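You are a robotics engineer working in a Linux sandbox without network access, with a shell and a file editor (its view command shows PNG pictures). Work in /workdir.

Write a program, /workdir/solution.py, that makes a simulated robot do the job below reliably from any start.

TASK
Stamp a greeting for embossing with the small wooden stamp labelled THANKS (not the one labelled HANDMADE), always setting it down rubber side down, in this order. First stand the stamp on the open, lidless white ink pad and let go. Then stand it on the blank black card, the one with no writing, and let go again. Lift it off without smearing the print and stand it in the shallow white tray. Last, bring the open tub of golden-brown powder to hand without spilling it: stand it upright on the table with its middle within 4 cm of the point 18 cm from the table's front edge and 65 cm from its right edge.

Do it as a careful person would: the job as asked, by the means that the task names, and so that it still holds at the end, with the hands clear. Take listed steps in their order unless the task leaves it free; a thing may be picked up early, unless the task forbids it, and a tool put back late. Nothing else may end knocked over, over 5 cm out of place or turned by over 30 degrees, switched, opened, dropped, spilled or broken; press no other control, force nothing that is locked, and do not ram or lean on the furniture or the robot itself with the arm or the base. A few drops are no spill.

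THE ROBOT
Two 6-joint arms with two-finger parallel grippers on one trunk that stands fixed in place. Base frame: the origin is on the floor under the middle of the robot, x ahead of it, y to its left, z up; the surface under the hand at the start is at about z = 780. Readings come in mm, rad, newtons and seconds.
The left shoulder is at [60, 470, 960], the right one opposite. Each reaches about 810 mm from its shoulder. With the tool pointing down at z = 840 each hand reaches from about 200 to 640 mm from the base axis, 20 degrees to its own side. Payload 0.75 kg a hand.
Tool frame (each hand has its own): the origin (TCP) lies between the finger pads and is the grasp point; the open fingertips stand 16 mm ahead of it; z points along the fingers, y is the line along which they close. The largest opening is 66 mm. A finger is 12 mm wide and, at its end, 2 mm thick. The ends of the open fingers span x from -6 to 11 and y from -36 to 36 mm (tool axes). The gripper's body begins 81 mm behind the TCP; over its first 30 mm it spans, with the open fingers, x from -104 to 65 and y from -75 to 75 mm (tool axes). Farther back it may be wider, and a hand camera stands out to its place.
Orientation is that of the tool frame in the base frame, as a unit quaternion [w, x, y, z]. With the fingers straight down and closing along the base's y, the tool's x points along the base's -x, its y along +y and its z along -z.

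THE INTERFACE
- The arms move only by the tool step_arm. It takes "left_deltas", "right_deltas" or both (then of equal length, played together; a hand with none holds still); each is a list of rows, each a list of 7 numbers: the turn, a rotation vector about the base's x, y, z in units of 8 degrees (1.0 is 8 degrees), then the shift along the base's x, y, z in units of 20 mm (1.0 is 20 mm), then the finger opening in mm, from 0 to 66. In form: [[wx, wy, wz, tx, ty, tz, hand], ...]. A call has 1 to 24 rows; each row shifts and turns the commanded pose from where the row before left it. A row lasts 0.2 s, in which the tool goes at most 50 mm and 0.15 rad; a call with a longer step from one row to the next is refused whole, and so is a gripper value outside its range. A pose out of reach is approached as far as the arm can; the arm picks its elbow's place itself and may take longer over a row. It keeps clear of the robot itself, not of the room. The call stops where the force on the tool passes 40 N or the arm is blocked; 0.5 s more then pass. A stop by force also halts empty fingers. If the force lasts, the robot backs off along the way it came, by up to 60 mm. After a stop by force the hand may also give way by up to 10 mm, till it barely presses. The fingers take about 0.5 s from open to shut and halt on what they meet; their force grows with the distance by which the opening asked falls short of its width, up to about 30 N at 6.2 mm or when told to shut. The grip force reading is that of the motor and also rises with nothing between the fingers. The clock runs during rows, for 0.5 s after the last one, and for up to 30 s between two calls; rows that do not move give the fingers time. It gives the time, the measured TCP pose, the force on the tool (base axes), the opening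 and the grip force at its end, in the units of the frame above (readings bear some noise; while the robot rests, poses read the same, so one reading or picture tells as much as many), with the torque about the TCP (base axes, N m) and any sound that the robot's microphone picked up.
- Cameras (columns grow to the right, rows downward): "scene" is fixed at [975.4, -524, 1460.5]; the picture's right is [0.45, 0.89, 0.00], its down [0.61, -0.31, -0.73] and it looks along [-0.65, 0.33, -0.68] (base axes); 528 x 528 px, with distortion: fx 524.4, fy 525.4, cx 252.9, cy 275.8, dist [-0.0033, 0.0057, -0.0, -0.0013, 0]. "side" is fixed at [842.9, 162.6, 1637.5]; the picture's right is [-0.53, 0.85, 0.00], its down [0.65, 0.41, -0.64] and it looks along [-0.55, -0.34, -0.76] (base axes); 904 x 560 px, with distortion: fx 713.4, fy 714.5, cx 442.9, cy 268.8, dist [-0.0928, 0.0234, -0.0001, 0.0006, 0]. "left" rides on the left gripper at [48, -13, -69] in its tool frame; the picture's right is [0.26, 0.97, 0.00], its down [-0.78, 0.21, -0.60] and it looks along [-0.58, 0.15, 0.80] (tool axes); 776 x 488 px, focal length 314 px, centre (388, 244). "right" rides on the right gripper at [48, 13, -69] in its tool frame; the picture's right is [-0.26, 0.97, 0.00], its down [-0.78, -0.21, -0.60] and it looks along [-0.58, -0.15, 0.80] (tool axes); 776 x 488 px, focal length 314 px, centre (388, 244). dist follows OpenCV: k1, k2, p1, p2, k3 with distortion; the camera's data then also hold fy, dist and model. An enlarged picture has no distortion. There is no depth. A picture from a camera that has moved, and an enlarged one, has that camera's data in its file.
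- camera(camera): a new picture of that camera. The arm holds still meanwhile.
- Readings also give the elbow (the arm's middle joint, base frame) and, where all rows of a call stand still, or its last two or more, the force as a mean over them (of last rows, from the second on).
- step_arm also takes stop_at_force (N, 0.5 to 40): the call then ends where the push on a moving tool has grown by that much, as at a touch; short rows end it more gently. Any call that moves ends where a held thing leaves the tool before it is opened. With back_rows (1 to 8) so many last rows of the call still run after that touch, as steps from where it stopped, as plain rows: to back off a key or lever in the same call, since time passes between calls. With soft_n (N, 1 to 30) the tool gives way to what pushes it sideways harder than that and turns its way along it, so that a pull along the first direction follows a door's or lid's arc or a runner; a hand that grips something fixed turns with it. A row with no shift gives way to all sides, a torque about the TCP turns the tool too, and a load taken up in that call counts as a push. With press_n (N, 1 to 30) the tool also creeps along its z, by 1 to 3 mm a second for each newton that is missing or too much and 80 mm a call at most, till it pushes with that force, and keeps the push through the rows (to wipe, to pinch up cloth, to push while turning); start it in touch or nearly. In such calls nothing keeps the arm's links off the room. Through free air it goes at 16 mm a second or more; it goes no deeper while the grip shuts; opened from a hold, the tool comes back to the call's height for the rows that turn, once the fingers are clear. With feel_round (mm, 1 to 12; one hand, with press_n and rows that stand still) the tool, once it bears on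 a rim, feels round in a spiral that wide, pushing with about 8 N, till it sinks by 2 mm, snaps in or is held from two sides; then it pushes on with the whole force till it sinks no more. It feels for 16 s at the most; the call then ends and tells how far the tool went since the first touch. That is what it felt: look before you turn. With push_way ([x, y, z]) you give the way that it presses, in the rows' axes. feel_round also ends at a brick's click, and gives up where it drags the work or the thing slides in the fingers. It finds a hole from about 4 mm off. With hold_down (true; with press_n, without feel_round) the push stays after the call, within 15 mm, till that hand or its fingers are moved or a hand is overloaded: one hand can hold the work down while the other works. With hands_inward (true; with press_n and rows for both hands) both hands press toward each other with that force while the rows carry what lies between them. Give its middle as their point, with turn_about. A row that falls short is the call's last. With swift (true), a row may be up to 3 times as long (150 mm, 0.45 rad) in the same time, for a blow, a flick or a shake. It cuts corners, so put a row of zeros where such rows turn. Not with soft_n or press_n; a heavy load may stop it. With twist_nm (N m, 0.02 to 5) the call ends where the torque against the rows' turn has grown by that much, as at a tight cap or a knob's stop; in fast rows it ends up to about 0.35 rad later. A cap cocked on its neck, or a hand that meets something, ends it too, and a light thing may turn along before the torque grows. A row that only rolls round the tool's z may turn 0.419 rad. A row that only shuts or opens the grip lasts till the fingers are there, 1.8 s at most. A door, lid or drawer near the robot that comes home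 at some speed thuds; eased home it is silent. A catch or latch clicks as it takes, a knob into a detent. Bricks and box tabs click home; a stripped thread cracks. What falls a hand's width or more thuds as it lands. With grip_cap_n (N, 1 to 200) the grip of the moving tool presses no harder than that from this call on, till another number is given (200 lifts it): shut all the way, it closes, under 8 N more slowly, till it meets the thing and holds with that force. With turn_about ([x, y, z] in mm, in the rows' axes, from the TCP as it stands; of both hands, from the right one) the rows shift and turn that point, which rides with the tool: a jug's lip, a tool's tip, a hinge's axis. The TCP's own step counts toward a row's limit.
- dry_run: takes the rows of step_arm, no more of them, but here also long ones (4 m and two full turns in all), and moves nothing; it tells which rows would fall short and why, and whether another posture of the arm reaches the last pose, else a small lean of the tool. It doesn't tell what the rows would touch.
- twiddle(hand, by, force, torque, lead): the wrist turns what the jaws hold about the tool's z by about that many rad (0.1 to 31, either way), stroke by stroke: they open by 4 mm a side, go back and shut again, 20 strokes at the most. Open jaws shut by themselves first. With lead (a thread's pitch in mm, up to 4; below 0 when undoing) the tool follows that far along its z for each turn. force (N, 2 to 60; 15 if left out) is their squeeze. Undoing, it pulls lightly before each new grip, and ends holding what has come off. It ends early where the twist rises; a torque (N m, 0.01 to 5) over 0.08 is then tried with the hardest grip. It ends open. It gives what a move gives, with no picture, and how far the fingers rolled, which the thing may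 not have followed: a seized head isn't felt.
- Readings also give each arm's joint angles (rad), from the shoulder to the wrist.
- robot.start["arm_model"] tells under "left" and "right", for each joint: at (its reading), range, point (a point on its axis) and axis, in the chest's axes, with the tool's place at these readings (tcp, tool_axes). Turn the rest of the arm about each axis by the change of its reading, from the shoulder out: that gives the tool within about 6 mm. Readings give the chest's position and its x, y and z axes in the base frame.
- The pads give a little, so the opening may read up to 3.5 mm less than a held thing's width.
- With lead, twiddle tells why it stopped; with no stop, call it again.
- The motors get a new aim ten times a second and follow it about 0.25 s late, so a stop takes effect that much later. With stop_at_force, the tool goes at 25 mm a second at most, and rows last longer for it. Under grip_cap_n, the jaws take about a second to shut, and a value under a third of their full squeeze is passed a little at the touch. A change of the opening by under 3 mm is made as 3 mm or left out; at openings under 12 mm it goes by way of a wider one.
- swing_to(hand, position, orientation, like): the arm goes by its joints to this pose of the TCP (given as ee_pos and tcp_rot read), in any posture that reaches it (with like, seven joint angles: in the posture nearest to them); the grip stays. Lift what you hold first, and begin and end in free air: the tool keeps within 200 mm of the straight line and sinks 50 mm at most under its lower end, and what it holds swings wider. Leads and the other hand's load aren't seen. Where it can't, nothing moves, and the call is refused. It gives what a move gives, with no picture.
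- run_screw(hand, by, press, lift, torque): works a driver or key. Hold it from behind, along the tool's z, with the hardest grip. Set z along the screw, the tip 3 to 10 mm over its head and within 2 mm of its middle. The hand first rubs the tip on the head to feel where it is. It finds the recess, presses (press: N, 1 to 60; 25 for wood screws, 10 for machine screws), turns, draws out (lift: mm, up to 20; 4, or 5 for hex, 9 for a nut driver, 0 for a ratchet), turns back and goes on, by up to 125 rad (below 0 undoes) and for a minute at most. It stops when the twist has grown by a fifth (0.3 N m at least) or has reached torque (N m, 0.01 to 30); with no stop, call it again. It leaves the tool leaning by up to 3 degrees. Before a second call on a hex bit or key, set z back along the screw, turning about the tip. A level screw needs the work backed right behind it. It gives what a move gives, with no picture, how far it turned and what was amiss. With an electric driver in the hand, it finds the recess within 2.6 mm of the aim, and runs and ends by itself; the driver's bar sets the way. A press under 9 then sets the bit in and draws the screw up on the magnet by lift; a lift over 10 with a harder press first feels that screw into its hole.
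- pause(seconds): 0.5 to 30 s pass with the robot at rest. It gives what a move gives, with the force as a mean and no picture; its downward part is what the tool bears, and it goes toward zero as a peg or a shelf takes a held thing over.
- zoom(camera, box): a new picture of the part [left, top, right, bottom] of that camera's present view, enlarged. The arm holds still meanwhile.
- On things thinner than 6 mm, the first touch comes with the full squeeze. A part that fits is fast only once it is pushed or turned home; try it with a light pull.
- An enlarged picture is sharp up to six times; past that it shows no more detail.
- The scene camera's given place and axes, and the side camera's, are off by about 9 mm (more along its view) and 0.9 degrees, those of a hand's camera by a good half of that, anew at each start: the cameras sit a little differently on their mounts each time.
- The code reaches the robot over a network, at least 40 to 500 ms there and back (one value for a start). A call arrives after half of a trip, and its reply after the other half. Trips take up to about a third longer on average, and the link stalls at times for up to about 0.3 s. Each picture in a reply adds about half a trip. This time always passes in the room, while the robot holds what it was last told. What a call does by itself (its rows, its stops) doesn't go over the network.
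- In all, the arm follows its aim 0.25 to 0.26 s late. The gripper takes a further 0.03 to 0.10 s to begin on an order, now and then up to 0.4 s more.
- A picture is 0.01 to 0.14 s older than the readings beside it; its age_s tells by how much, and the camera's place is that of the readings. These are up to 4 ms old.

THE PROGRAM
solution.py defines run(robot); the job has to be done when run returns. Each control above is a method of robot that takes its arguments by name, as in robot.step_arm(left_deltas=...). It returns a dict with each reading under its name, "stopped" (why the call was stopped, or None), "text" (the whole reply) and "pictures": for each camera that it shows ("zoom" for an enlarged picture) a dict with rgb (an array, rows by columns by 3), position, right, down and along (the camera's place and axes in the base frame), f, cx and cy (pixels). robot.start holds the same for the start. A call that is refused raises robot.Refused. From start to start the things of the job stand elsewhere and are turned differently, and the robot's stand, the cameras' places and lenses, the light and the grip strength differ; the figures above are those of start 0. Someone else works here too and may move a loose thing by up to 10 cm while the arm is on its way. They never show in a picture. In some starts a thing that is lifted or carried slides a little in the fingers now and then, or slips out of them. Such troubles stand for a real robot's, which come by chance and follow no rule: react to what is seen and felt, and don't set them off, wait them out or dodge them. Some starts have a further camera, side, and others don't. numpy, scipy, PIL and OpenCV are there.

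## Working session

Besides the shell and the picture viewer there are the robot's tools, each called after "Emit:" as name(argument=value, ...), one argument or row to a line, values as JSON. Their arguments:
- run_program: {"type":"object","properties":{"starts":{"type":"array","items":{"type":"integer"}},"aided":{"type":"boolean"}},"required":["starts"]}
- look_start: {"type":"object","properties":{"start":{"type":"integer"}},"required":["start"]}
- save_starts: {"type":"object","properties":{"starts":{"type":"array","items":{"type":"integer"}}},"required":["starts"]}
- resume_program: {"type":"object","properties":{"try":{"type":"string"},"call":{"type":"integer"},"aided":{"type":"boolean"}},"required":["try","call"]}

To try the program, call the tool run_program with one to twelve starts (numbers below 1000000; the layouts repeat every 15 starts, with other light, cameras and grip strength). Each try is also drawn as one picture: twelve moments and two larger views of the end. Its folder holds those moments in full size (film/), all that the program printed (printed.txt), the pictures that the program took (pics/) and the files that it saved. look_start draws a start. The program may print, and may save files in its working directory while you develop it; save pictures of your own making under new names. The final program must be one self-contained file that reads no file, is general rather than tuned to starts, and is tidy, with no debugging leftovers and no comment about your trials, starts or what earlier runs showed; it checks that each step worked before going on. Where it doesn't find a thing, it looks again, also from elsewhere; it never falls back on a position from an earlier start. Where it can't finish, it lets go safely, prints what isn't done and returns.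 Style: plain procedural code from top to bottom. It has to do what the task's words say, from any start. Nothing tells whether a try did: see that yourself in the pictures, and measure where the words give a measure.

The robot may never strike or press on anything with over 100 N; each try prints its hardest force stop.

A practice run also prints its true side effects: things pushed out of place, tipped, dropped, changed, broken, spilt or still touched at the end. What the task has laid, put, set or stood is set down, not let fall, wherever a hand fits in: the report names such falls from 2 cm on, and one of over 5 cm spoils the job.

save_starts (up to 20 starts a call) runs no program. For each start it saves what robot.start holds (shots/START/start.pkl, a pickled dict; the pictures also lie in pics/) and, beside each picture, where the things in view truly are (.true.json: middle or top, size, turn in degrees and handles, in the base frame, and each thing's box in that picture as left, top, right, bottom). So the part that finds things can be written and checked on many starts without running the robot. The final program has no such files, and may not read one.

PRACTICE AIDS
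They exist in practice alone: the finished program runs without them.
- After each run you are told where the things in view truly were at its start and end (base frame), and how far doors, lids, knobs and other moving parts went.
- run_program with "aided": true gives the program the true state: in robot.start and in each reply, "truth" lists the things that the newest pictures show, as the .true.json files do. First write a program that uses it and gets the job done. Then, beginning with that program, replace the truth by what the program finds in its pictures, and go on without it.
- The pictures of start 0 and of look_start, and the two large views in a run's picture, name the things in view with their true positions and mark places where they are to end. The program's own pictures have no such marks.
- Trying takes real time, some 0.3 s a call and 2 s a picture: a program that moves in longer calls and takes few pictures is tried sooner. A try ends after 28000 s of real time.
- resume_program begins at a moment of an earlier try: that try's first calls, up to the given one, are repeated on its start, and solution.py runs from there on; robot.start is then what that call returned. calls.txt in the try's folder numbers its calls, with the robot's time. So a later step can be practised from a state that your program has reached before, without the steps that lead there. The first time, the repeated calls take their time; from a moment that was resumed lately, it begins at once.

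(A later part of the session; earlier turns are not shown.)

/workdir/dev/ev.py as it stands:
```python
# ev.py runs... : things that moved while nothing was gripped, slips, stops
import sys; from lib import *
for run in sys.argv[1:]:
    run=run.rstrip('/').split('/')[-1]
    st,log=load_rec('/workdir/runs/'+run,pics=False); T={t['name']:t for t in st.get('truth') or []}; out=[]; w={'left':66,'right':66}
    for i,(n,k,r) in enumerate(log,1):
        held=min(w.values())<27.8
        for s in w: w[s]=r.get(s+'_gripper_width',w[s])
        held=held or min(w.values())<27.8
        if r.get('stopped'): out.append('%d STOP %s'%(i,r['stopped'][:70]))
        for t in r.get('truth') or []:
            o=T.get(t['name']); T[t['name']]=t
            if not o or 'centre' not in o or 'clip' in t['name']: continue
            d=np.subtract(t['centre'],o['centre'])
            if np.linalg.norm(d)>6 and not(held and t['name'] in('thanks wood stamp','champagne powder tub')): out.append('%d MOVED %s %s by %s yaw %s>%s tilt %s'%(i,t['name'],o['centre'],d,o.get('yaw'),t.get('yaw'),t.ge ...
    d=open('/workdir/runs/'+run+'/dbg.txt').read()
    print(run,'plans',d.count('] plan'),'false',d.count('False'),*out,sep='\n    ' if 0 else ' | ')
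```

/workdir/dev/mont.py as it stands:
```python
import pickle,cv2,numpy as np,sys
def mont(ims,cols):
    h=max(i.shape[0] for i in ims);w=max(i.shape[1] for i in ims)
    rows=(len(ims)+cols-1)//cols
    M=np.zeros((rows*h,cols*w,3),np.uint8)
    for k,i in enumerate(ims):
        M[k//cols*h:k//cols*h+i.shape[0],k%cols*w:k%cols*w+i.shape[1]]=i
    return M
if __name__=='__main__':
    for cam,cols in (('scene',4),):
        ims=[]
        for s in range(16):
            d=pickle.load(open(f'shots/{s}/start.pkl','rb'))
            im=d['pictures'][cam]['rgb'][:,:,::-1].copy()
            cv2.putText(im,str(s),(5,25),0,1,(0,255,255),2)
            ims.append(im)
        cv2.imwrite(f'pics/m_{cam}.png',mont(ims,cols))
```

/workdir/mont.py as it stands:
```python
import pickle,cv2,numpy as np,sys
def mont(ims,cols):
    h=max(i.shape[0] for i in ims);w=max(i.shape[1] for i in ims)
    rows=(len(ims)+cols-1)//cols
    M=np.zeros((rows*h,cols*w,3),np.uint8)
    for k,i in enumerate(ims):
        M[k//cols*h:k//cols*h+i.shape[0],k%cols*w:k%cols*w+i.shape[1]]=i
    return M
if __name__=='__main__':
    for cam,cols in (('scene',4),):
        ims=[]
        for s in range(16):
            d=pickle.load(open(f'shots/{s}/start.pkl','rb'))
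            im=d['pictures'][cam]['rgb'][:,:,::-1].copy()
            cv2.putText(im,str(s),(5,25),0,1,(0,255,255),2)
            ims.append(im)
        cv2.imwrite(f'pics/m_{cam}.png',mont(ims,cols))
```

Emit:
run_program(
  starts=[30,31,32,33,34,35,36,37],
  aided=true,
)

```text
start 30: the program ran to its end; ended at 403 s after 217 calls; force stops 0; side effects: none; picture: runs/024_start30/film.png
truly, at the start (base frame, mm): thanks wood stamp middle [398.0, -374.0, 793.0], turned -87.0 degrees; clear ink pad middle [306.0, -257.0, 787.0], turned -61.0 degrees; blank black card middle [400.0, -120.0, 780.0], its own corners [[365.0, -81.0, 780.0], [369.0, -163.0, 780.0], [435.0, -159.0, 780.0], [431.0, -77.0, 780.0]], 100% lying open; powder catch tray middle [332.0, 49.0, 791.0], turned -5.0 degrees; champagne powder tub middle [648.0, -350.0, 807.0], turned -72.0 degrees; table front strip top [375.0, -250.0, 780.0], turned -90.0 degrees; thank you stamp middle [600.0, 19.0, 788.0], turned -90.0 degrees; left clip middle [632.0, -302.0, 822.0], turned to 62.0 degrees (shut 0.0, open 95.0); love stamp middle [618.0, 27.0, 788.0], turned -90.0 degrees; big dandelion stamp middle [629.0, -31.0, 788.0], turned -90.0 degrees; second dandelion stamp middle [630.0, -12.0, 788.0], turned -90.0 degrees; right clip middle [665.0, -400.0, 816.0], turned to 96.0 degrees (shut 0.0, open 95.0)
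truly, at the end (base frame, mm): thanks wood stamp middle [334.0, 49.0, 797.0], turned 26.0 degrees; clear ink pad middle [306.0, -257.0, 787.0], turned -61.0 degrees; blank black card middle [400.0, -119.0, 780.0], its own corners [[365.0, -79.0, 780.0], [369.0, -161.0, 780.0], [435.0, -158.0, 780.0], [431.0, -76.0, 780.0]], 100% lying open; powder catch tray middle [333.0, 50.0, 791.0], turned -5.0 degrees; champagne powder tub middle [419.0, -397.0, 801.0], turned -72.0 degrees; table front strip top [375.0, -250.0, 780.0], turned -90.0 degrees; right clip middle [435.0, -447.0, 810.0], turned to 96.0 degrees (shut 0.0, open 95.0); left clip middle [404.0, -349.0, 816.0], turned to 62.0 degrees (shut 0.0, open 95.0); white gift tag middle [560.0, 475.0, 780.0], its own corners [[540.0, 505.0, 780.0], [533.0, 435.0, 780.0], [579.0, 431.0, 780.0], [585.0, 501.0, 780.0]], 100% lying open; kraft gift tag middle [560.0, 365.0, 780.0], its own corners [[535.0, 391.0, 780.0], [540.0, 321.0, 780.0], [586.0, 325.0, 780.0], [581.0, 395.0, 780.0]], 100% lying open; powder spoon middle [550.0, -635.0, 787.0], turned 82.0 degrees; blank cream card middle [565.0, 250.0, 780.0], its own corners [[535.0, 297.0, 780.0], [529.0, 207.0, 780.0], [595.0, 203.0, 780.0], [601.0, 293.0, 780.0]], 100% lying open; heat tool switch middle [626.0, -754.0, 835.0], slid to 0.0 (shut 0.0, open 8.0); coral ink lid middle [670.0, 250.0, 793.0], turned -94.0 degrees
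truly, parts that move: left clip turns from 0 (shut) to 95 (open) degrees: 62 at the start, 62 to 62 on the way, 62 at the end; right clip turns from 0 (shut) to 95 (open) degrees: 96 at the start, 96 to 96 on the way, 96 at the end; heat tool switch slides from 0 (shut) to 8 (open) mm: 0 at the start, 0 to 0 on the way, 0 at the end
All steps are done.

start 31: the program ran to its end; ended at 373 s after 240 calls; force stops 0; side effects: none; picture: runs/024_start31/film.png
truly, at the start (base frame, mm): thanks wood stamp middle [438.0, -215.0, 793.0], turned 27.0 degrees; clear ink pad middle [312.0, -153.0, 787.0], turned -86.0 degrees; blank black card middle [350.0, -20.0, 780.0], its own corners [[315.0, 19.0, 780.0], [319.0, -63.0, 780.0], [385.0, -59.0, 780.0], [381.0, 23.0, 780.0]], 100% lying open; powder catch tray middle [332.0, 186.0, 791.0], turned 155.0 degrees; champagne powder tub middle [547.0, -239.0, 807.0], turned 116.0 degrees; table front strip top [325.0, -150.0, 780.0], turned -90.0 degrees; thank you stamp middle [550.0, 119.0, 788.0], turned -90.0 degrees; love stamp middle [568.0, 127.0, 788.0], turned -90.0 degrees; big dandelion stamp middle [579.0, 69.0, 788.0], turned -90.0 degrees; second dandelion stamp middle [580.0, 88.0, 788.0], turned -90.0 degrees; hello stamp middle [589.0, 141.0, 788.0], turned -90.0 degrees; right clip middle [524.0, -192.0, 816.0], turned to 96.0 degrees (shut 0.0, open 95.0); clear stamp sheet middle [608.0, 117.0, 786.0], turned -66.0 degrees; wish stamp middle [626.0, 151.0, 788.0], turned -90.0 degrees; left clip middle [569.0, -285.0, 822.0], turned to 62.0 degrees (shut 0.0, open 95.0); sage ink lid middle [620.0, 235.0, 793.0], turned -85.0 degrees
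truly, at the end (base frame, mm): thanks wood stamp middle [331.0, 186.0, 797.0], turned -56.0 degrees; clear ink pad middle [313.0, -153.0, 787.0], turned -86.0 degrees; blank black card middle [350.0, -20.0, 780.0], its own corners [[315.0, 20.0, 780.0], [319.0, -62.0, 780.0], [385.0, -59.0, 780.0], [381.0, 23.0, 780.0]], 100% lying open; powder catch tray middle [332.0, 186.0, 791.0], turned 155.0 degrees; champagne powder tub middle [355.0, -299.0, 801.0], turned 115.0 degrees; table front strip top [325.0, -150.0, 780.0], turned -90.0 degrees; left clip middle [376.0, -345.0, 816.0], turned to 62.0 degrees (shut 0.0, open 95.0); powder spoon middle [500.0, -535.0, 787.0], turned 82.0 degrees; kraft gift tag middle [510.0, 465.0, 780.0], its own corners [[485.0, 491.0, 780.0], [490.0, 421.0, 780.0], [536.0, 425.0, 780.0], [531.0, 495.0, 780.0]], 100% lying open; right clip middle [332.0, -252.0, 810.0], turned to 96.0 degrees (shut 0.0, open 95.0); blank cream card middle [515.0, 350.0, 780.0], its own corners [[485.0, 397.0, 780.0], [479.0, 307.0, 780.0], [545.0, 303.0, 780.0], [551.0, 393.0, 780.0]], 100% lying open; white gift tag middle [510.0, 575.0, 780.0], its own corners [[490.0, 605.0, 780.0], [483.0, 535.0, 780.0], [529.0, 531.0, 780.0], [535.0, 601.0, 780.0]], 100% lying open; heat tool switch middle [576.0, -654.0, 835.0], slid to 0.0 (shut 0.0, open 8.0); heat tool middle [575.0, -651.0, 805.0], turned -82.0 degrees; fine brush middle [485.0, -710.0, 785.0], turned -88.0 degrees; coral ink lid middle [620.0, 350.0, 793.0], turned -94.0 degrees
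truly, parts that move: right clip turns from 0 (shut) to 95 (open) degrees: 96 at the start, 96 to 96 on the way, 96 at the end; left clip turns from 0 (shut) to 95 (open) degrees: 62 at the start, 62 to 62 on the way, 62 at the end; heat tool switch slides from 0 (shut) to 8 (open) mm: 0 at the start, 0 to 0 on the way, 0 at the end
All steps are done.

start 32: the program ran to its end; ended at 332 s after 235 calls; force stops 0; side effects: none; picture: runs/024_start32/film.png
truly, at the start (base frame, mm): thanks wood stamp middle [408.0, -272.0, 793.0], turned -96.0 degrees; clear ink pad middle [285.0, -282.0, 787.0], turned -85.0 degrees; blank black card middle [400.0, -120.0, 780.0], its own corners [[365.0, -81.0, 780.0], [369.0, -163.0, 780.0], [435.0, -159.0, 780.0], [431.0, -77.0, 780.0]], 100% lying open; powder catch tray middle [329.0, 140.0, 791.0], turned 29.0 degrees; champagne powder tub middle [660.0, -341.0, 807.0], turned 36.0 degrees; table front strip top [375.0, -250.0, 780.0], turned -90.0 degrees; thank you stamp middle [600.0, 19.0, 788.0], turned -90.0 degrees; love stamp middle [618.0, 27.0, 788.0], turned -90.0 degrees; powder spoon middle [550.0, -635.0, 787.0], turned 82.0 degrees; left clip middle [619.0, -370.0, 822.0], turned to 62.0 degrees (shut 0.0, open 95.0); big dandelion stamp middle [629.0, -31.0, 788.0], turned -90.0 degrees; second dandelion stamp middle [630.0, -12.0, 788.0], turned -90.0 degrees; hello stamp middle [639.0, 41.0, 788.0], turned -90.0 degrees; clear stamp sheet middle [658.0, 17.0, 786.0], turned -66.0 degrees; blank cream card middle [565.0, 250.0, 780.0], its own corners [[535.0, 297.0, 780.0], [529.0, 207.0, 780.0], [595.0, 203.0, 780.0], [601.0, 293.0, 780.0]], 100% lying open; wish stamp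 middle [676.0, 51.0, 788.0], turned -90.0 degrees
truly, at the end (base frame, mm): thanks wood stamp middle [332.0, 137.0, 797.0], turned -1.0 degrees; clear ink pad middle [285.0, -281.0, 787.0], turned -85.0 degrees; blank black card middle [400.0, -119.0, 780.0], its own corners [[365.0, -80.0, 780.0], [369.0, -162.0, 780.0], [435.0, -158.0, 780.0], [431.0, -76.0, 780.0]], 100% lying open; powder catch tray middle [330.0, 140.0, 791.0], turned 29.0 degrees; champagne powder tub middle [425.0, -392.0, 801.0], turned 5.0 degrees; table front strip top [375.0, -250.0, 780.0], turned -90.0 degrees; left clip middle [374.0, -397.0, 816.0], turned to 62.0 degrees (shut 0.0, open 95.0); right clip middle [477.0, -387.0, 810.0], turned to 96.0 degrees (shut 0.0, open 95.0); white gift tag middle [560.0, 475.0, 780.0], its own corners [[540.0, 505.0, 780.0], [533.0, 435.0, 780.0], [579.0, 431.0, 780.0], [585.0, 501.0, 780.0]], 100% lying open; kraft gift tag middle [560.0, 365.0, 780.0], its own corners [[535.0, 391.0, 780.0], [540.0, 321.0, 780.0], [586.0, 325.0, 780.0], [581.0, 395.0, 780.0]], 100% lying open; powder spoon middle [550.0, -635.0, 787.0], turned 82.0 degrees; blank cream card middle [565.0, 250.0, 780.0], its own corners [[535.0, 297.0, 780.0], [529.0, 207.0, 780.0], [595.0, 203.0, 780.0], [601.0, 293.0, 780.0]], 100% lying open; handmade wood stamp middle [660.0, 450.0, 793.0], turned -98.0 degrees; coral ink lid middle [670.0, 250.0, 793.0], turned -94.0 degrees; heat tool switch middle [626.0, -754.0, 835.0], slid to 0.0 (shut 0.0, open 8.0); coral ink pad middle [670.0, 250.0, 787.0], turned -94.0 degrees
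truly, parts that move: left clip turns from 0 (shut) to 95 (open) degrees: 62 at the start, 62 to 62 on the way, 62 at the end; heat tool switch slides from 0 (shut) to 8 (open) mm: 0 at the start, 0 to 0 on the way, 0 at the end; right clip turns from 0 (shut) to 95 (open) degrees: 96 at the start, 96 to 96 on the way, 96 at the end
All steps are done.

start 33: the program ran to its end; ended at 414 s after 212 calls; force stops 0; side effects: none; picture: runs/024_start33/film.png
truly, at the start (base frame, mm): thanks wood stamp middle [433.0, -294.0, 793.0], turned -20.0 degrees; clear ink pad middle [371.0, -175.0, 787.0], turned -95.0 degrees; blank black card middle [450.0, -70.0, 780.0], its own corners [[415.0, -31.0, 780.0], [419.0, -113.0, 780.0], [485.0, -109.0, 780.0], [481.0, -27.0, 780.0]], 100% lying open; powder catch tray middle [386.0, 133.0, 791.0], turned -175.0 degrees; champagne powder tub middle [685.0, -322.0, 807.0], turned 163.0 degrees; table front strip top [425.0, -200.0, 780.0], turned -90.0 degrees; thank you stamp middle [650.0, 69.0, 788.0], turned -90.0 degrees; love stamp middle [668.0, 77.0, 788.0], turned -90.0 degrees; big dandelion stamp middle [679.0, 19.0, 788.0], turned -90.0 degrees; second dandelion stamp middle [680.0, 38.0, 788.0], turned -90.0 degrees; hello stamp middle [689.0, 91.0, 788.0], turned -90.0 degrees; clear stamp sheet middle [708.0, 67.0, 786.0], turned -66.0 degrees; small word stamp middle [715.0, 25.0, 788.0], turned -90.0 degrees; puffball stamp middle [733.0, 32.0, 788.0], turned -90.0 degrees; wish stamp middle [726.0, 101.0, 788.0], turned -90.0 degrees; right clip middle [635.0, -307.0, 816.0], turned to 96.0 degrees (shut 0.0, open 95.0)
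truly, at the end (base frame, mm): thanks wood stamp middle [388.0, 132.0, 797.0], turned -176.0 degrees; clear ink pad middle [371.0, -175.0, 787.0], turned -94.0 degrees; blank black card middle [450.0, -69.0, 780.0], its own corners [[415.0, -30.0, 780.0], [419.0, -112.0, 780.0], [485.0, -109.0, 780.0], [481.0, -27.0, 780.0]], 100% lying open; powder catch tray middle [386.0, 133.0, 791.0], turned -175.0 degrees; champagne powder tub middle [470.0, -354.0, 801.0], turned 133.0 degrees; table front strip top [425.0, -200.0, 780.0], turned -90.0 degrees; left clip middle [505.0, -391.0, 816.0], turned to 62.0 degrees (shut 0.0, open 95.0); right clip middle [435.0, -316.0, 810.0], turned to 96.0 degrees (shut 0.0, open 95.0); kraft gift tag middle [610.0, 415.0, 780.0], its own corners [[585.0, 441.0, 780.0], [590.0, 371.0, 780.0], [636.0, 375.0, 780.0], [631.0, 444.0, 780.0]], 100% lying open; powder spoon middle [600.0, -585.0, 787.0], turned 82.0 degrees; white gift tag middle [610.0, 525.0, 780.0], its own corners [[590.0, 555.0, 780.0], [584.0, 485.0, 780.0], [629.0, 481.0, 780.0], [635.0, 551.0, 780.0]], 100% lying open; blank cream card middle [615.0, 300.0, 780.0], its own corners [[585.0, 347.0, 780.0], [579.0, 257.0, 780.0], [645.0, 253.0, 780.0], [651.0, 342.0, 780.0]], 100% lying open; handmade wood stamp middle [710.0, 500.0, 793.0], turned -98.0 degrees
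truly, parts that move: right clip turns from 0 (shut) to 95 (open) degrees: 96 at the start, 96 to 96 on the way, 96 at the end; heat tool switch slides from 0 (shut) to 8 (open) mm: 0 at the start, 0 to 0 on the way, 0 at the end; left clip turns from 0 (shut) to 95 (open) degrees: 62 at the start, 62 to 62 on the way, 62 at the end
All steps are done.

start 34: the program ran to its end; ended at 338 s after 219 calls; force stops 0; side effects: none; picture: runs/024_start34/film.png
truly, at the start (base frame, mm): thanks wood stamp middle [489.0, -222.0, 793.0], turned -13.0 degrees; clear ink pad middle [340.0, -116.0, 787.0], turned 66.0 degrees; blank black card middle [450.0, -70.0, 780.0], its own corners [[415.0, -31.0, 780.0], [419.0, -113.0, 780.0], [485.0, -109.0, 780.0], [481.0, -27.0, 780.0]], 100% lying open; powder catch tray middle [465.0, 160.0, 791.0], turned 68.0 degrees; champagne powder tub middle [689.0, -335.0, 807.0], turned 151.0 degrees; table front strip top [425.0, -200.0, 780.0], turned -90.0 degrees; right clip middle [643.0, -309.0, 816.0], turned to 96.0 degrees (shut 0.0, open 95.0); thank you stamp middle [650.0, 69.0, 788.0], turned -90.0 degrees; left clip middle [733.0, -360.0, 822.0], turned to 62.0 degrees (shut 0.0, open 95.0); powder spoon middle [600.0, -585.0, 787.0], turned 82.0 degrees
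truly, at the end (base frame, mm): thanks wood stamp middle [467.0, 161.0, 797.0], turned -82.0 degrees; clear ink pad middle [340.0, -115.0, 787.0], turned 66.0 degrees; blank black card middle [450.0, -69.0, 780.0], its own corners [[415.0, -30.0, 780.0], [419.0, -112.0, 780.0], [485.0, -108.0, 780.0], [481.0, -27.0, 780.0]], 100% lying open; powder catch tray middle [465.0, 159.0, 791.0], turned 68.0 degrees; champagne powder tub middle [468.0, -350.0, 801.0], turned 135.0 degrees; table front strip top [425.0, -200.0, 780.0], turned -90.0 degrees; left clip middle [505.0, -386.0, 816.0], turned to 62.0 degrees (shut 0.0, open 95.0); right clip middle [431.0, -313.0, 810.0], turned to 96.0 degrees (shut 0.0, open 95.0); kraft gift tag middle [610.0, 415.0, 780.0], its own corners [[585.0, 441.0, 780.0], [590.0, 371.0, 780.0], [636.0, 375.0, 780.0], [631.0, 445.0, 780.0]], 100% lying open; powder spoon middle [600.0, -585.0, 787.0], turned 82.0 degrees; white gift tag middle [610.0, 525.0, 780.0], its own corners [[590.0, 555.0, 780.0], [583.0, 485.0, 780.0], [629.0, 481.0, 780.0], [635.0, 551.0, 780.0]], 100% lying open; blank cream card middle [615.0, 300.0, 780.0], its own corners [[585.0, 347.0, 780.0], [579.0, 257.0, 780.0], [645.0, 253.0, 780.0], [651.0, 343.0, 780.0]], 100% lying open; handmade wood stamp middle [710.0, 500.0, 793.0], turned -98.0 degrees
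truly, parts that move: right clip turns from 0 (shut) to 95 (open) degrees: 96 at the start, 96 to 96 on the way, 96 at the end; left clip turns from 0 (shut) to 95 (open) degrees: 62 at the start, 62 to 62 on the way, 62 at the end; heat tool switch slides from 0 (shut) to 8 (open) mm: 0 at the start, 0 to 0 on the way, 0 at the end
All steps are done.

start 35: the program ran to its end; ended at 368 s after 244 calls; force stops 0; side effects: none; picture: runs/024_start35/film.png
truly, at the start (base frame, mm): thanks wood stamp middle [494.0, -236.0, 793.0], turned -15.0 degrees; clear ink pad middle [289.0, -323.0, 787.0], turned 179.0 degrees; blank black card middle [400.0, -120.0, 780.0], its own corners [[365.0, -81.0, 780.0], [369.0, -163.0, 780.0], [435.0, -159.0, 780.0], [431.0, -77.0, 780.0]], 100% lying open; powder catch tray middle [314.0, 30.0, 791.0], turned -101.0 degrees; champagne powder tub middle [667.0, -381.0, 807.0], turned 71.0 degrees; table front strip top [375.0, -250.0, 780.0], turned -90.0 degrees; thank you stamp middle [600.0, 19.0, 788.0], turned -90.0 degrees; love stamp middle [618.0, 27.0, 788.0], turned -90.0 degrees; big dandelion stamp middle [629.0, -31.0, 788.0], turned -90.0 degrees; second dandelion stamp middle [630.0, -12.0, 788.0], turned -90.0 degrees; powder spoon middle [550.0, -635.0, 787.0], turned 82.0 degrees; clear stamp sheet middle [658.0, 17.0, 786.0], turned -66.0 degrees; wish stamp middle [676.0, 51.0, 788.0], turned -90.0 degrees; blank cream card middle [565.0, 250.0, 780.0], its own corners [[535.0, 297.0, 780.0], [529.0, 207.0, 780.0], [595.0, 203.0, 780.0], [601.0, 293.0, 780.0]], 100% lying open; sage ink lid middle [670.0, 135.0, 793.0], turned -85.0 degrees; left clip middle [651.0, -429.0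, 822.0], turned to 62.0 degrees (shut 0.0, open 95.0)
truly, at the end (base frame, mm): thanks wood stamp middle [308.0, -1.0, 797.0], turned -12.0 degrees; clear ink pad middle [289.0, -323.0, 787.0], turned 179.0 degrees; blank black card middle [394.0, -116.0, 780.0], its own corners [[352.0, -85.0, 780.0], [373.0, -164.0, 780.0], [437.0, -147.0, 780.0], [416.0, -68.0, 780.0]], 100% lying open; powder catch tray middle [314.0, 30.0, 791.0], turned -102.0 degrees; champagne powder tub middle [421.0, -402.0, 801.0], turned 72.0 degrees; table front strip top [375.0, -250.0, 780.0], turned -90.0 degrees; left clip middle [405.0, -450.0, 816.0], turned to 62.0 degrees (shut 0.0, open 95.0); right clip middle [438.0, -352.0, 810.0], turned to 96.0 degrees (shut 0.0, open 95.0); white gift tag middle [560.0, 475.0, 780.0], its own corners [[540.0, 505.0, 780.0], [533.0, 435.0, 780.0], [579.0, 431.0, 780.0], [585.0, 501.0, 780.0]], 100% lying open; kraft gift tag middle [560.0, 365.0, 780.0], its own corners [[535.0, 391.0, 780.0], [540.0, 321.0, 780.0], [586.0, 325.0, 780.0], [581.0, 395.0, 780.0]], 100% lying open; powder spoon middle [550.0, -635.0, 787.0], turned 82.0 degrees; blank cream card middle [565.0, 250.0, 780.0], its own corners [[535.0, 297.0, 780.0], [529.0, 207.0, 780.0], [595.0, 203.0, 780.0], [601.0, 293.0, 780.0]], 100% lying open; handmade wood stamp middle [660.0, 450.0, 793.0], turned -98.0 degrees; heat tool switch middle [626.0, -754.0, 835.0], slid to 0.0 (shut 0.0, open 8.0); coral ink lid middle [670.0, 250.0, 793.0], turned -94.0 degrees
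truly, parts that move: left clip turns from 0 (shut) to 95 (open) degrees: 62 at the start, 62 to 62 on the way, 62 at the end; heat tool switch slides from 0 (shut) to 8 (open) mm: 0 at the start, 0 to 0 on the way, 0 at the end; right clip turns from 0 (shut) to 95 (open) degrees: 96 at the start, 96 to 96 on the way, 96 at the end
All steps are done.

start 36: the program ran to its end; ended at 325 s after 233 calls; force stops 0; side effects: none; picture: runs/024_start36/film.png
truly, at the start (base frame, mm): thanks wood stamp middle [418.0, -335.0, 793.0], turned -12.0 degrees; clear ink pad middle [273.0, -234.0, 787.0], turned -179.0 degrees; blank black card middle [350.0, -70.0, 780.0], its own corners [[315.0, -31.0, 780.0], [319.0, -113.0, 780.0], [385.0, -109.0, 780.0], [381.0, -27.0, 780.0]], 100% lying open; powder catch tray middle [373.0, 109.0, 791.0], turned 72.0 degrees; champagne powder tub middle [630.0, -327.0, 807.0], turned -17.0 degrees; table front strip top [325.0, -200.0, 780.0], turned -90.0 degrees; powder spoon middle [500.0, -585.0, 787.0], turned 82.0 degrees; left clip middle [581.0, -312.0, 822.0], turned to 62.0 degrees (shut 0.0, open 95.0); thank you stamp middle [550.0, 69.0, 788.0], turned -90.0 degrees; dandelion seed stamp middle [568.0, 6.0, 788.0], turned -90.0 degrees; big dandelion stamp middle [579.0, 19.0, 788.0], turned -90.0 degrees; love stamp middle [568.0, 77.0, 788.0], turned -90.0 degrees; heat tool switch middle [576.0, -704.0, 835.0], slid to 0.0 (shut 0.0, open 8.0); second dandelion stamp middle [580.0, 38.0, 788.0], turned -90.0 degrees; right clip middle [680.0, -342.0, 816.0], turned to 96.0 degrees (shut 0.0, open 95.0); hello stamp middle [589.0, 91.0, 788.0], turned -90.0 degrees
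truly, at the end (base frame, mm): thanks wood stamp middle [373.0, 111.0, 797.0], turned -78.0 degrees; clear ink pad middle [273.0, -234.0, 787.0], turned -179.0 degrees; blank black card middle [350.0, -70.0, 780.0], its own corners [[315.0, -30.0, 780.0], [319.0, -112.0, 780.0], [385.0, -109.0, 780.0], [381.0, -27.0, 780.0]], 100% lying open; powder catch tray middle [373.0, 109.0, 791.0], turned 72.0 degrees; champagne powder tub middle [361.0, -347.0, 801.0], turned -21.0 degrees; table front strip top [325.0, -200.0, 780.0], turned -90.0 degrees; left clip middle [313.0, -329.0, 816.0], turned to 62.0 degrees (shut 0.0, open 95.0); right clip middle [410.0, -366.0, 810.0], turned to 96.0 degrees (shut 0.0, open 95.0); kraft gift tag middle [510.0, 415.0, 780.0], its own corners [[485.0, 441.0, 780.0], [490.0, 371.0, 780.0], [536.0, 375.0, 780.0], [531.0, 445.0, 780.0]], 100% lying open; powder spoon middle [500.0, -585.0, 787.0], turned 82.0 degrees; white gift tag middle [510.0, 525.0, 780.0], its own corners [[490.0, 555.0, 780.0], [483.0, 485.0, 780.0], [529.0, 481.0, 780.0], [535.0, 551.0, 780.0]], 100% lying open; blank cream card middle [515.0, 300.0, 780.0], its own corners [[485.0, 347.0, 780.0], [479.0, 257.0, 780.0], [545.0, 253.0, 780.0], [551.0, 343.0, 780.0]], 100% lying open; handmade wood stamp middle [610.0, 500.0, 793.0], turned -98.0 degrees; heat tool switch middle [576.0, -704.0, 835.0], slid to 0.0 (shut 0.0, open 8.0); coral ink lid middle [620.0, 300.0, 793.0], turned -94.0 degrees; coral ink pad middle [620.0, 300.0, 787.0], turned -94.0 degrees
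truly, parts that move: left clip turns from 0 (shut) to 95 (open) degrees: 62 at the start, 62 to 62 on the way, 62 at the end; heat tool switch slides from 0 (shut) to 8 (open) mm: 0 at the start, 0 to 0 on the way, 0 at the end; right clip turns from 0 (shut) to 95 (open) degrees: 96 at the start, 96 to 96 on the way, 96 at the end
All steps are done.

start 37: the program ran to its end; ended at 387 s after 245 calls; force stops 0; side effects: none; picture: runs/024_start37/film.png
truly, at the start (base frame, mm): thanks wood stamp middle [487.0, -324.0, 793.0], turned -13.0 degrees; clear ink pad middle [294.0, -235.0, 787.0], turned 24.0 degrees; blank black card middle [400.0, -120.0, 780.0], its own corners [[365.0, -81.0, 780.0], [369.0, -163.0, 780.0], [435.0, -159.0, 780.0], [431.0, -77.0, 780.0]], 100% lying open; powder catch tray middle [451.0, 66.0, 791.0], turned 72.0 degrees; champagne powder tub middle [623.0, -339.0, 807.0], turned 111.0 degrees; table front strip top [375.0, -250.0, 780.0], turned -90.0 degrees; powder spoon middle [550.0, -635.0, 787.0], turned 82.0 degrees; left clip middle [641.0, -386.0, 822.0], turned to 62.0 degrees (shut 0.0, open 95.0); right clip middle [604.0, -290.0, 816.0], turned to 96.0 degrees (shut 0.0, open 95.0); thank you stamp middle [600.0, 19.0, 788.0], turned -90.0 degrees; love stamp middle [618.0, 27.0, 788.0], turned -90.0 degrees; big dandelion stamp middle [629.0, -31.0, 788.0], turned -90.0 degrees; second dandelion stamp middle [630.0, -12.0, 788.0], turned -90.0 degrees; clear stamp sheet middle [658.0, 17.0, 786.0], turned -66.0 degrees; wish stamp middle [676.0, 51.0, 788.0], turned -90.0 degrees; blank cream card middle [565.0, 250.0, 780.0], its own corners [[535.0, 297.0, 780.0], [529.0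, 207.0, 780.0], [595.0, 203.0, 780.0], [601.0, 292.0, 780.0]], 100% lying open
truly, at the end (base frame, mm): thanks wood stamp middle [443.0, 40.0, 797.0], turned 72.0 degrees; clear ink pad middle [294.0, -236.0, 787.0], turned 24.0 degrees; blank black card middle [400.0, -119.0, 780.0], its own corners [[364.0, -80.0, 780.0], [369.0, -162.0, 780.0], [435.0, -158.0, 780.0], [430.0, -76.0, 780.0]], 100% lying open; powder catch tray middle [451.0, 66.0, 791.0], turned 72.0 degrees; champagne powder tub middle [417.0, -396.0, 801.0], turned 111.0 degrees; table front strip top [375.0, -250.0, 780.0], turned -90.0 degrees; left clip middle [435.0, -443.0, 816.0], turned to 62.0 degrees (shut 0.0, open 95.0); right clip middle [398.0, -347.0, 810.0], turned to 96.0 degrees (shut 0.0, open 95.0); white gift tag middle [560.0, 475.0, 780.0], its own corners [[540.0, 505.0, 780.0], [534.0, 435.0, 780.0], [579.0, 431.0, 780.0], [585.0, 501.0, 780.0]], 100% lying open; kraft gift tag middle [560.0, 365.0, 780.0], its own corners [[535.0, 391.0, 780.0], [540.0, 321.0, 780.0], [586.0, 325.0, 780.0], [581.0, 394.0, 780.0]], 100% lying open; powder spoon middle [550.0, -635.0, 787.0], turned 82.0 degrees; blank cream card middle [565.0, 250.0, 780.0], its own corners [[535.0, 297.0, 780.0], [529.0, 207.0, 780.0], [595.0, 203.0, 780.0], [601.0, 292.0, 780.0]], 100% lying open; handmade wood stamp middle [660.0, 450.0, 793.0], turned -98.0 degrees; heat tool switch middle [625.0, -754.0, 835.0], slid to 0.0 (shut 0.0, open 8.0); coral ink lid middle [670.0, 250.0, 793.0], turned -94.0 degrees; coral ink pad middle [670.0, 250.0, 787.0], turned -94.0 degrees
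truly, parts that move: left clip turns from 0 (shut) to 95 (open) degrees: 62 at the start, 62 to 62 on the way, 62 at the end; right clip turns from 0 (shut) to 95 (open) degrees: 96 at the start, 96 to 96 on the way, 96 at the end; heat tool switch slides from 0 (shut) to 8 (open) mm: 0 at the start, 0 to 0 on the way, 0 at the end
All steps are done.
```

```bash
cd /workdir/dev; python3 ev.py ../runs/024_start*; cat ../runs/024_start35/dbg.txt | cut -c1-170 | sed -n 1,140p
```

```text
024_start30 | plans | 4 | false | 2
024_start31 | plans | 5 | false | 3 | 196 STOP stopped in row 4 (right hand): the held thing left the tool; the comma
024_start32 | plans | 4 | false | 2
024_start33 | plans | 4 | false | 2
024_start34 | plans | 4 | false | 2 | 61 MOVED thanks wood stamp [489.0, -222.0, 793.0] by [1. 1. 6.] yaw -13.0>-13.0 tilt 0 | 97 MOVED thanks wood stamp [341.0, -116.0, 808.0] by [0. 2. 7.] yaw 66.0>66.0 tilt 1 | 155 MOVED thanks wood stamp [449.0, -68.0, 794.0] by [ 0. -2.  9.] yaw -77.0>-77.0 tilt 1
024_start35 | plans | 5 | false | 3 | 61 MOVED thanks wood stamp [494.0, -235.0, 793.0] by [2. 1. 7.] yaw -15.0>-15.0 tilt 1 | 98 MOVED thanks wood stamp [288.0, -324.0, 808.0] by [4. 2. 9.] yaw -1.0>-1.0 tilt 2 | 147 MOVED thanks wood stamp [405.0, -115.0, 794.0] by [1. 1. 6.] yaw -78.0>-78.0 tilt 1 | 150 STOP stopped in row 4 (right hand): the held thing left the tool; the comma | 150 MOVED blank black card [400.0, -119.0, 780.0] by [-6.  3.  0.] yaw None>None tilt None | 185 MOVED thanks wood stamp [398.0, -109.0, 794.0] by [2. 2. 8.] yaw -65.0>-65.0 tilt 1
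024_start36 | plans | 5 | false | 3 | 64 MOVED thanks wood stamp [418.0, -334.0, 793.0] by [4. 1. 8.] yaw -12.0>-12.0 tilt 1 | 96 MOVED thanks wood stamp [271.0, -236.0, 808.0] by [2. 3. 7.] yaw 0.0>0.0 tilt 1 | 145 MOVED thanks wood stamp [349.0, -69.0, 794.0] by [ 1. -1.  6.] yaw -77.0>-77.0 tilt 1 | 187 STOP stopped in row 5 (right hand): the held thing left the tool; the comma
024_start37 | plans | 5 | false | 3 | 160 MOVED thanks wood stamp [397.0, -119.0, 794.0] by [1. 3. 9.] yaw -76.0>-76.0 tilt 1 | 200 STOP stopped in row 3 (right hand): the held thing left the tool; the comma
[42 t=63] right [-0.1  -0.14  0.03  1.73 -0.6  -2.43] [-0.36 -2.45 -0.64] [ 0.89 -3.33  6.04]
[42 t=63] left [ 1.57 -0.35 -0.11 -4.12  1.6  -0.38] [ 0.36  2.45 -1.56] [ 0.94 -3.64  0.93]
[42 t=63] find stamp False 0.984 (array([ 495.2 , -233.79,  805.49]), np.float64(-14.42488232843026), np.float64(0.41358832675530055))
[42 t=63] find pad 0.907 1.0 [ 290. -322.  795.] 0.0
[42 t=63] find card 0.992 1.0 [ 400.  -118.   780.4] 93.0
[42 t=63] find tray 0.972 1.0 [314.  32. 801.] 78.5
[42 t=63] find tub 0.945 1.0 [ 674. -378.  822.] 162.0
[42 t=63] goal [ 421.23 -399.36  780.  ]
[42 t=63] plan pad 0.826 ('right', -14, 0, 50.0)
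[47 t=102] label 0.994 [ 494.6  -233.95  805.73] -14.292 1.307
[47 t=102] centre [ 2.45 -0.43 61.98] 0.566
[49 t=104] label 0.993 [ 494.62 -233.63  806.18] -14.387 0.888
[49 t=104] centre [-0.82  1.36 22.69] 0.675
[51 t=106] label 0.994 [ 494.46 -233.62  806.5 ] -14.32 0.236
[51 t=106] centre [-0.52  0.06  1.59] 0.145
[59 t=114] slack 7
[59 t=114] poised -0.299 1.632
[60 t=117] light 27.8
[62 t=120] VAR 0
[62 t=120] # grasped 27.0 TRUE [496.0, -234.0, 801.0] -15.0 1
[63 t=120] label 0.992 [ 496.18 -231.46  814.07] -15.083 0.598
[63 t=120] slid [-0.38  0.15 -1.46] [-0.19  0.18 -0.66] 27.0
[69 t=129] label 0.985 [ 292.71 -322.96  849.38] -0.506 1.374
[69 t=129] slid [-0.22  0.01 -3.26] [ 0.09 -0.81 -0.03] 27.0
[69 t=129] still pad 0.954 0.352
[72 t=134] touch 1.635 short 0.633
[73 t=136] touch -0.182 short 2.816
[74 t=137] touch -0.491 short 6.507
[75 t=138] # delivered True TRUE [288.0, -324.0, 808.0] 0.0 0
[79 t=143] label 0.994 [ 288.24 -323.52  820.46] -0.062 1.187
[79 t=143] # released TRUE [288.0, -324.0, 808.0] 0.0 0
[82 t=147] find pad 0.877 0.684 [ 288. -320.  795.] -1.0
[82 t=147] plan card 0.677 ('right', 0, 0, 50.0)
[85 t=150] label 0.994 [ 288.57 -323.66  820.32] -0.1 1.373
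[85 t=150] centre [-0.4  -1.76 64.83] -0.377
[87 t=153] label 0.991 [ 288.59 -323.54  820.96] -0.125 0.907
[87 t=153] centre [ 0.19  0.51 22.63] 0.111
[89 t=155] label 0.991 [ 288.35 -323.58  821.25] -0.139 0.311
[89 t=155] centre [0.51 1.04 2.85] 0.292
[91 t=157] label 0.992 [ 288.33 -323.55  821.34] -0.13 0.235
[91 t=157] centre [-0.79  0.25 -0.43] 0.246
[96 t=161] slack 4
[96 t=161] poised 0.324 -0.237
[97 t=164] light 27.8
[99 t=167] VAR 0
[99 t=167] # grasped 27.0 TRUE [292.0, -321.0, 817.0] -1.0 2
[100 t=167] label 0.976 [ 292.48 -320.58  829.81] -0.691 2.212
[100 t=167] slid [-0.76 -0.45 -1.47] [-0.19 -0.05 -0.41] 27.0
[105 t=176] label 0.984 [ 400.3  -118.28  833.38] -76.726 0.794
[105 t=176] slid [ 0.23 -0.05 -0.3 ] [ 0.17 -0.44  0.07] 27.0
[105 t=176] still card 0.999 0.364
[109 t=180] label 0.988 [ 407.66 -109.93  816.25] -77.124 1.19
[109 t=180] slid [-0.07  0.01  0.1 ] [-0.17  0.12 -0.06] 27.0
[109 t=180] ease 9.308 [7.66 8.07 9.85] 1.19
[111 t=182] label 0.99 [ 407.13 -111.01  814.87] -77.089 1.05
[111 t=182] slid [ 0.04 -0.01 -0.06] [ 0.04 -0.11  0.01] 27.0
[111 t=182] ease 8.026 [7.13 6.99 8.47] 1.05
[113 t=183] label 0.991 [ 405.06 -113.04  813.34] -77.177 0.621
[113 t=183] slid [-0.12  0.02  0.18] [-0.1   0.26 -0.04] 27.0
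[113 t=183] ease 6.637 [5.06 4.96 6.94] 0.621
[115 t=184] label 0.992 [ 403.21 -114.65  811.13] -77.163 0.318
[115 t=184] slid [ 0.01  0.   -0.01] [ 0.1  -0.02  0.02] 27.0
[115 t=184] ease 4.572 [3.21 3.35 4.73] 0.318
[117 t=186] label 0.992 [ 402.68 -115.42  810.21] -77.165 0.25
[117 t=186] slid [-0.02  0.    0.02] [-0.05  0.03  0.  ] 27.0
[117 t=186] ease 3.684 [2.68 2.58 3.81] 0.25
[119 t=187] label 0.992 [ 402.56 -115.52  810.11] -77.174 0.35
[119 t=187] slid [-0.05  0.01  0.07] [0.1  0.11 0.01] 27.0
[119 t=187] ease 3.533 [2.56 2.48 3.71] 0.35
[119 t=187] # delivered True TRUE [403.0, -117.0, 797.0] -77.0 1
[123 t=192] label 0.994 [ 402.59 -113.5   806.02] -77.084 0.881
[123 t=192] # released TRUE [403.0, -115.0, 794.0] -77.0 0
[127 t=200] find card 0.99 0.648 [ 400.  -118.   780.4] 93.5
[127 t=200] plan tray 0.643 ('right', -77, 0, 50.0)
[131 t=207] label 0.994 [ 402.62 -113.59  806.01] -77.09 1.157
[131 t=207] centre [-1.88 -3.63 69.89] 0.611
[133 t=209] label 0.993 [ 402.55 -113.86  806.43] -77.126 0.689
[133 t=209] centre [ 0.87  0.27 22.33] 0.046
[135 t=211] label 0.994 [ 402.4  -113.9   806.46] -77.151 0.414
[135 t=211] centre [ 0.48 -0.22  3.35] 0.018
[137 t=213] label 0.994 [ 402.68 -113.86  806.54] -77.172 0.45
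[137 t=213] centre [ 0.45  0.51 -1.54] -0.071
[145 t=221] slack 7
[145 t=221] poised -1.149 0.21
[146 t=224] light 27.8
[148 t=226] VAR 0
[148 t=226] # grasped 27.0 TRUE [406.0, -113.0, 801.0] -78.0 1
[149 t=226] label 0.992 [ 405.71 -111.71  813.46] -77.399 0.598
[149 t=226] slid [ 0.13  0.96 -1.4 ] [ 0.13 -0.52 -0.19] 27.0
[150 t=229] STOPPED stopped in row 4 (right hand): the held thing left the tool; the commanded pose is now the measured one
[150 t=229] # delivered False TRUE [397.0, -109.0, 794.0] -65.0 0
[154 t=234] label 0.995 [ 397.06 -107.03  806.43] -64.917 0.695
[154 t=234] # released TRUE [397.0, -109.0, 794.0] -65.0 0
[157 t=241] find tray 0.985 0.873 [312.  32. 801.] 78.5
[157 t=241] plan tray 0.58 ('right', -65, 0, 50.0)
[161 t=248] label 0.994 [ 396.88 -107.51  805.98] -64.972 1.008
[161 t=248] centre [-2.67  1.03 64.18] 0.041
[163 t=250] label 0.993 [ 397.06 -107.34  806.19] -64.957 0.678
[163 t=250] centre [-1.05 -0.35 25.7 ] 0.251
[165 t=252] label 0.993 [ 397.04 -107.6   806.84] -64.967 0.428
[165 t=252] centre [-0.42 -1.67  2.69] -0.223
[167 t=254] label 0.986 [ 397.1  -107.63  806.53] -64.922 0.571
[167 t=254] centre [ 1.28 -0.21 -2.38] 0.411
[174 t=261] slack 6
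[174 t=261] poised -2.063 0.698
[175 t=261] label 0.994 [ 396.8  -107.37  806.67] -64.921 0.246
[175 t=261] centre [-0.11 -4.03  5.38] 0.377
[177 t=262] label 0.991 [ 397.05 -107.67  806.65] -64.931 0.502
[177 t=262] centre [ 0.23 -0.29  0.83] 0.18
[183 t=268] slack 5
[183 t=268] poised -0.286 0.306
[184 t=272] light 27.8
[186 t=274] VAR 0
[186 t=274] # grasped 27.0 TRUE [401.0, -107.0, 803.0] -65.0 1
[187 t=274] label 0.976 [ 400.38 -106.    814.93] -64.973 1.297
[187 t=274] slid [ 0.31  0.04 -1.61] [ 0.32 -1.09  0.06] 27.0
[192 t=282] label 0.98 [305.73   3.97 837.11] -11.425 0.259
[192 t=282] slid [-0.15  0.01  0.24] [0.11 0.21 0.04] 27.0
[192 t=282] still tray 0.96 0.305
[194 t=286] touch 0.968 short 1.257
[195 t=288] touch 0.668 short 4.957
[196 t=289] # delivered True TRUE [308.0, -1.0, 797.0] -12.0 1
[200 t=294] label 0.994 [306.23   0.3  809.2 ] -11.379 1.092
[200 t=294] # released TRUE [308.0, -1.0, 797.0] -12.0 0
[204 t=299] find tray 0.981 0.86 [312.  30. 801.] 79.5
[206 t=303] find pad 0.957 1.0 [ 288. -322.  795.] 0.0
[208 t=307] find tub 0.977 1.0 [ 672. -374.  822.] 162.0
[208 t=307] rim 0.444 [ 668.5 -377.5  828. ]
[208 t=307] plan tub 0.56 ('right', (1, 0, -1), 10, 5, array([ 0.,  0., 42.]), 162)
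[211 t=312] rim 0.434 [ 668. -378.  829.]
[213 t=315] rim 0.395 [ 668. -378.  829.]
[218 t=325] # pinched 8.6 TRUE [667.0, -380.0, 807.0] 71.0 0 62.0 96.0
[218 t=327] MOVED champagne powder tub [667.0, -380.0, 807.0] 71.0 [664.0, -383.0, 814.0] 71.0
[222 t=330] # tub lifted TRUE [665.0, -383.0, 820.0] 72.0 3 62.0 96.0
[222 t=333] MOVED champagne powder tub [665.0, -383.0, 820.0] 72.0 [584.0, -386.0, 824.0] 71.0
[223 t=336] MOVED champagne powder tub [584.0, -386.0, 824.0] 71.0 [501.0, -396.0, 826.0] 72.0
[224 t=338] MOVED champagne powder tub [501.0, -396.0, 826.0] 72.0 [421.0, -402.0, 826.0] 71.0
[226 t=338] # tub over TRUE [421.0, -402.0, 826.0] 71.0 3 62.0 96.0
[226 t=340] MOVED champagne powder tub [421.0, -402.0, 826.0] 71.0 [421.0, -399.0, 809.0] 72.0
[229 t=343] touch 2.445 short 0.457
```

```bash
cd /workdir; ls runs/024_start35 runs/024_start35/film; ls runs/024_start35/pics | tail -40; cat dev/show.py; grep -h -B1 -A2 STOPPED runs/024_start3[167]/dbg.txt | cut -c1-200
```

```text
runs/024_start35:
cal.pkl
calls.txt
dbg.txt
film
film.png
pics
printed.txt
rec.pkl
solution.py

runs/024_start35/film:
00_0s.png
01_15s.png
02_40s.png
03_57s.png
04_102s.png
05_120s.png
06_153s.png
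07_181s.png
08_211s.png
09_252s.png
10_315s.png
11_368s.png
191_right.json
191_right.png
194_right.json
194_right.png
196_right.json
196_right.png
204_right.json
204_right.png
206_right.json
206_right.png
217_right.json
217_right.png
223_right.json
223_right.png
231_right.json
231_right.png
236_right.json
236_right.png
238_right.json
238_right.png
240_right.json
240_right.png
243_right.json
243_right.png
246_right.json
246_right.png
251_right.json
251_right.png
255_right.json
255_right.png
260_right.json
260_right.png
267_right.json
267_right.png
274_right.json
274_right.png
276_right.json
276_right.png
278_right.json
278_right.png
# show.py run idx... : pictures by log index (nearest picture at or before)
import sys; sys.path.insert(0,'/workdir/dev')
from mont import *
from lib import *
run='/workdir/runs/'+sys.argv[1]; st,log=load_rec(run); ims=[]
for i in map(int,sys.argv[2:]):
    while not log[i-1][2]['pictures']: i-=1
    im=list(log[i-1][2]['pictures'].values())[0]['rgb'][:,:,::-1].copy(); cv2.putText(im,str(i),(5,25),0,.9,(0,255,255),2); ims.append(im)
cols=min(len(ims),3) if len(ims)!=4 else 2; M=mont(ims,cols); f=min(1,1700/M.shape[1])
cv2.imwrite('/workdir/pics/v.png',cv2.resize(M,None,fx=f,fy=f,interpolation=cv2.INTER_AREA))
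[195 t=304] # pinched 8.1 TRUE [545.0, -240.0, 807.0] 116.0 0 62.0 96.0
[196 t=306] STOPPED stopped in row 4 (right hand): the held thing left the tool; the commanded pose is now the measured one
[197 t=306] # tub lifted TRUE [547.0, -241.0, 807.0] 115.0 0 62.0 96.0
[198 t=306] # tub delivered False TRUE [547.0, -241.0, 807.0] 115.0 0 62.0 96.0
--
[186 t=264] MOVED champagne powder tub [627.0, -326.0, 819.0] -17.0 [616.0, -330.0, 807.0] -21.0
[187 t=264] STOPPED stopped in row 5 (right hand): the held thing left the tool; the commanded pose is now the measured one
[188 t=264] # tub delivered False TRUE [616.0, -330.0, 807.0] -21.0 0 62.0 96.0
[195 t=272] find tub 0.929 0.998 [ 625.78 -332.89  822.  ] 67.5
--
[199 t=317] MOVED champagne powder tub [621.0, -341.0, 816.0] 111.0 [620.0, -340.0, 807.0] 111.0
[200 t=317] STOPPED stopped in row 3 (right hand): the held thing left the tool; the commanded pose is now the measured one
[201 t=317] # tub lifted TRUE [620.0, -340.0, 807.0] 111.0 0 62.0 96.0
[202 t=317] # tub delivered False TRUE [620.0, -340.0, 807.0] 111.0 0 62.0 96.0
```

View /workdir/runs/024_start35/film.png

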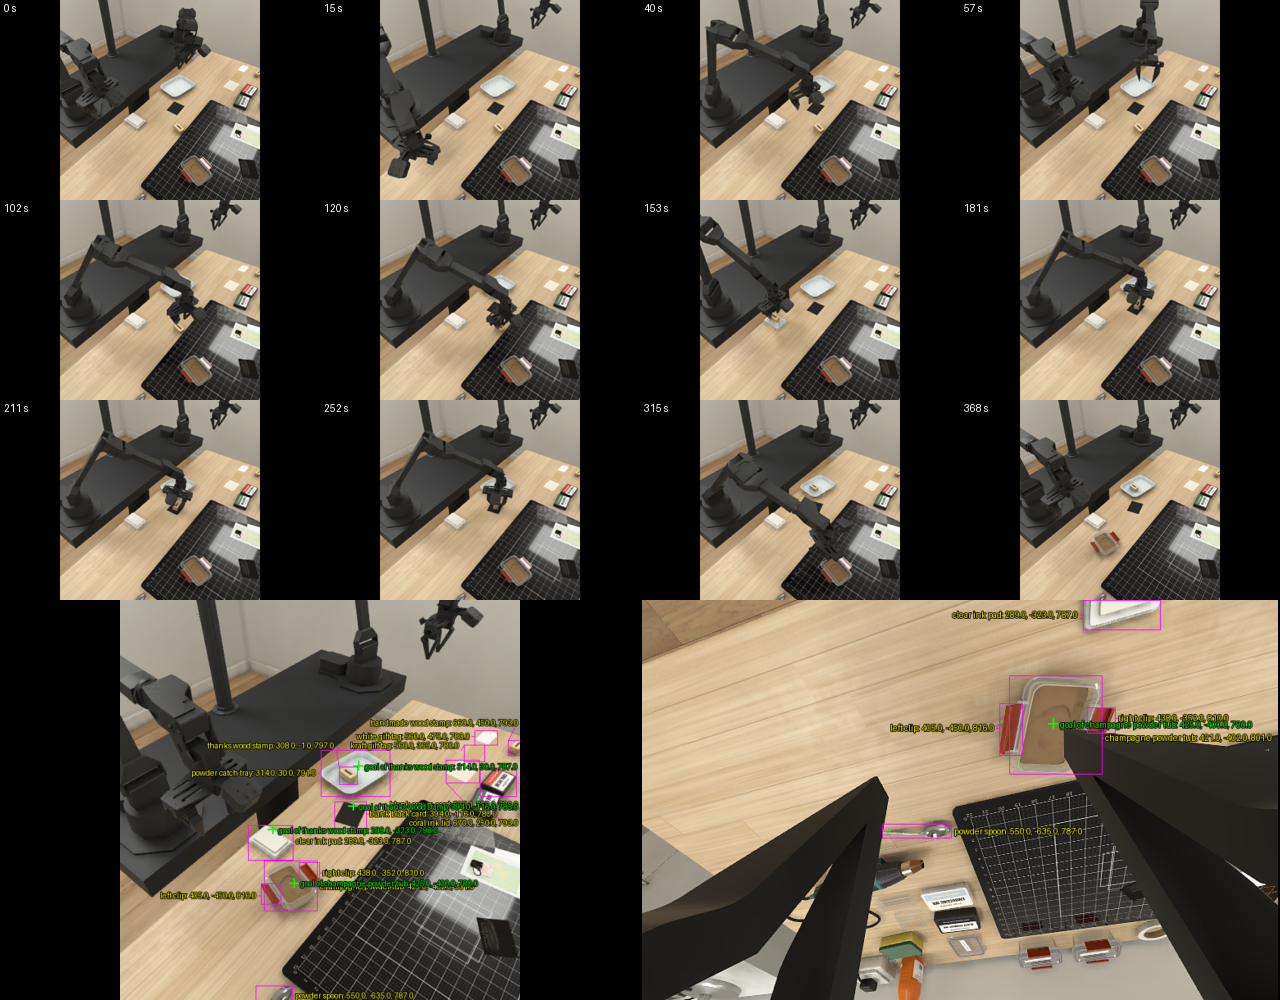

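```bash
cd /workdir/dev; python3 show.py 024_start35 105 192 204 206; ls ../runs/024_start35/pics | wc -l
```

```text
144
```

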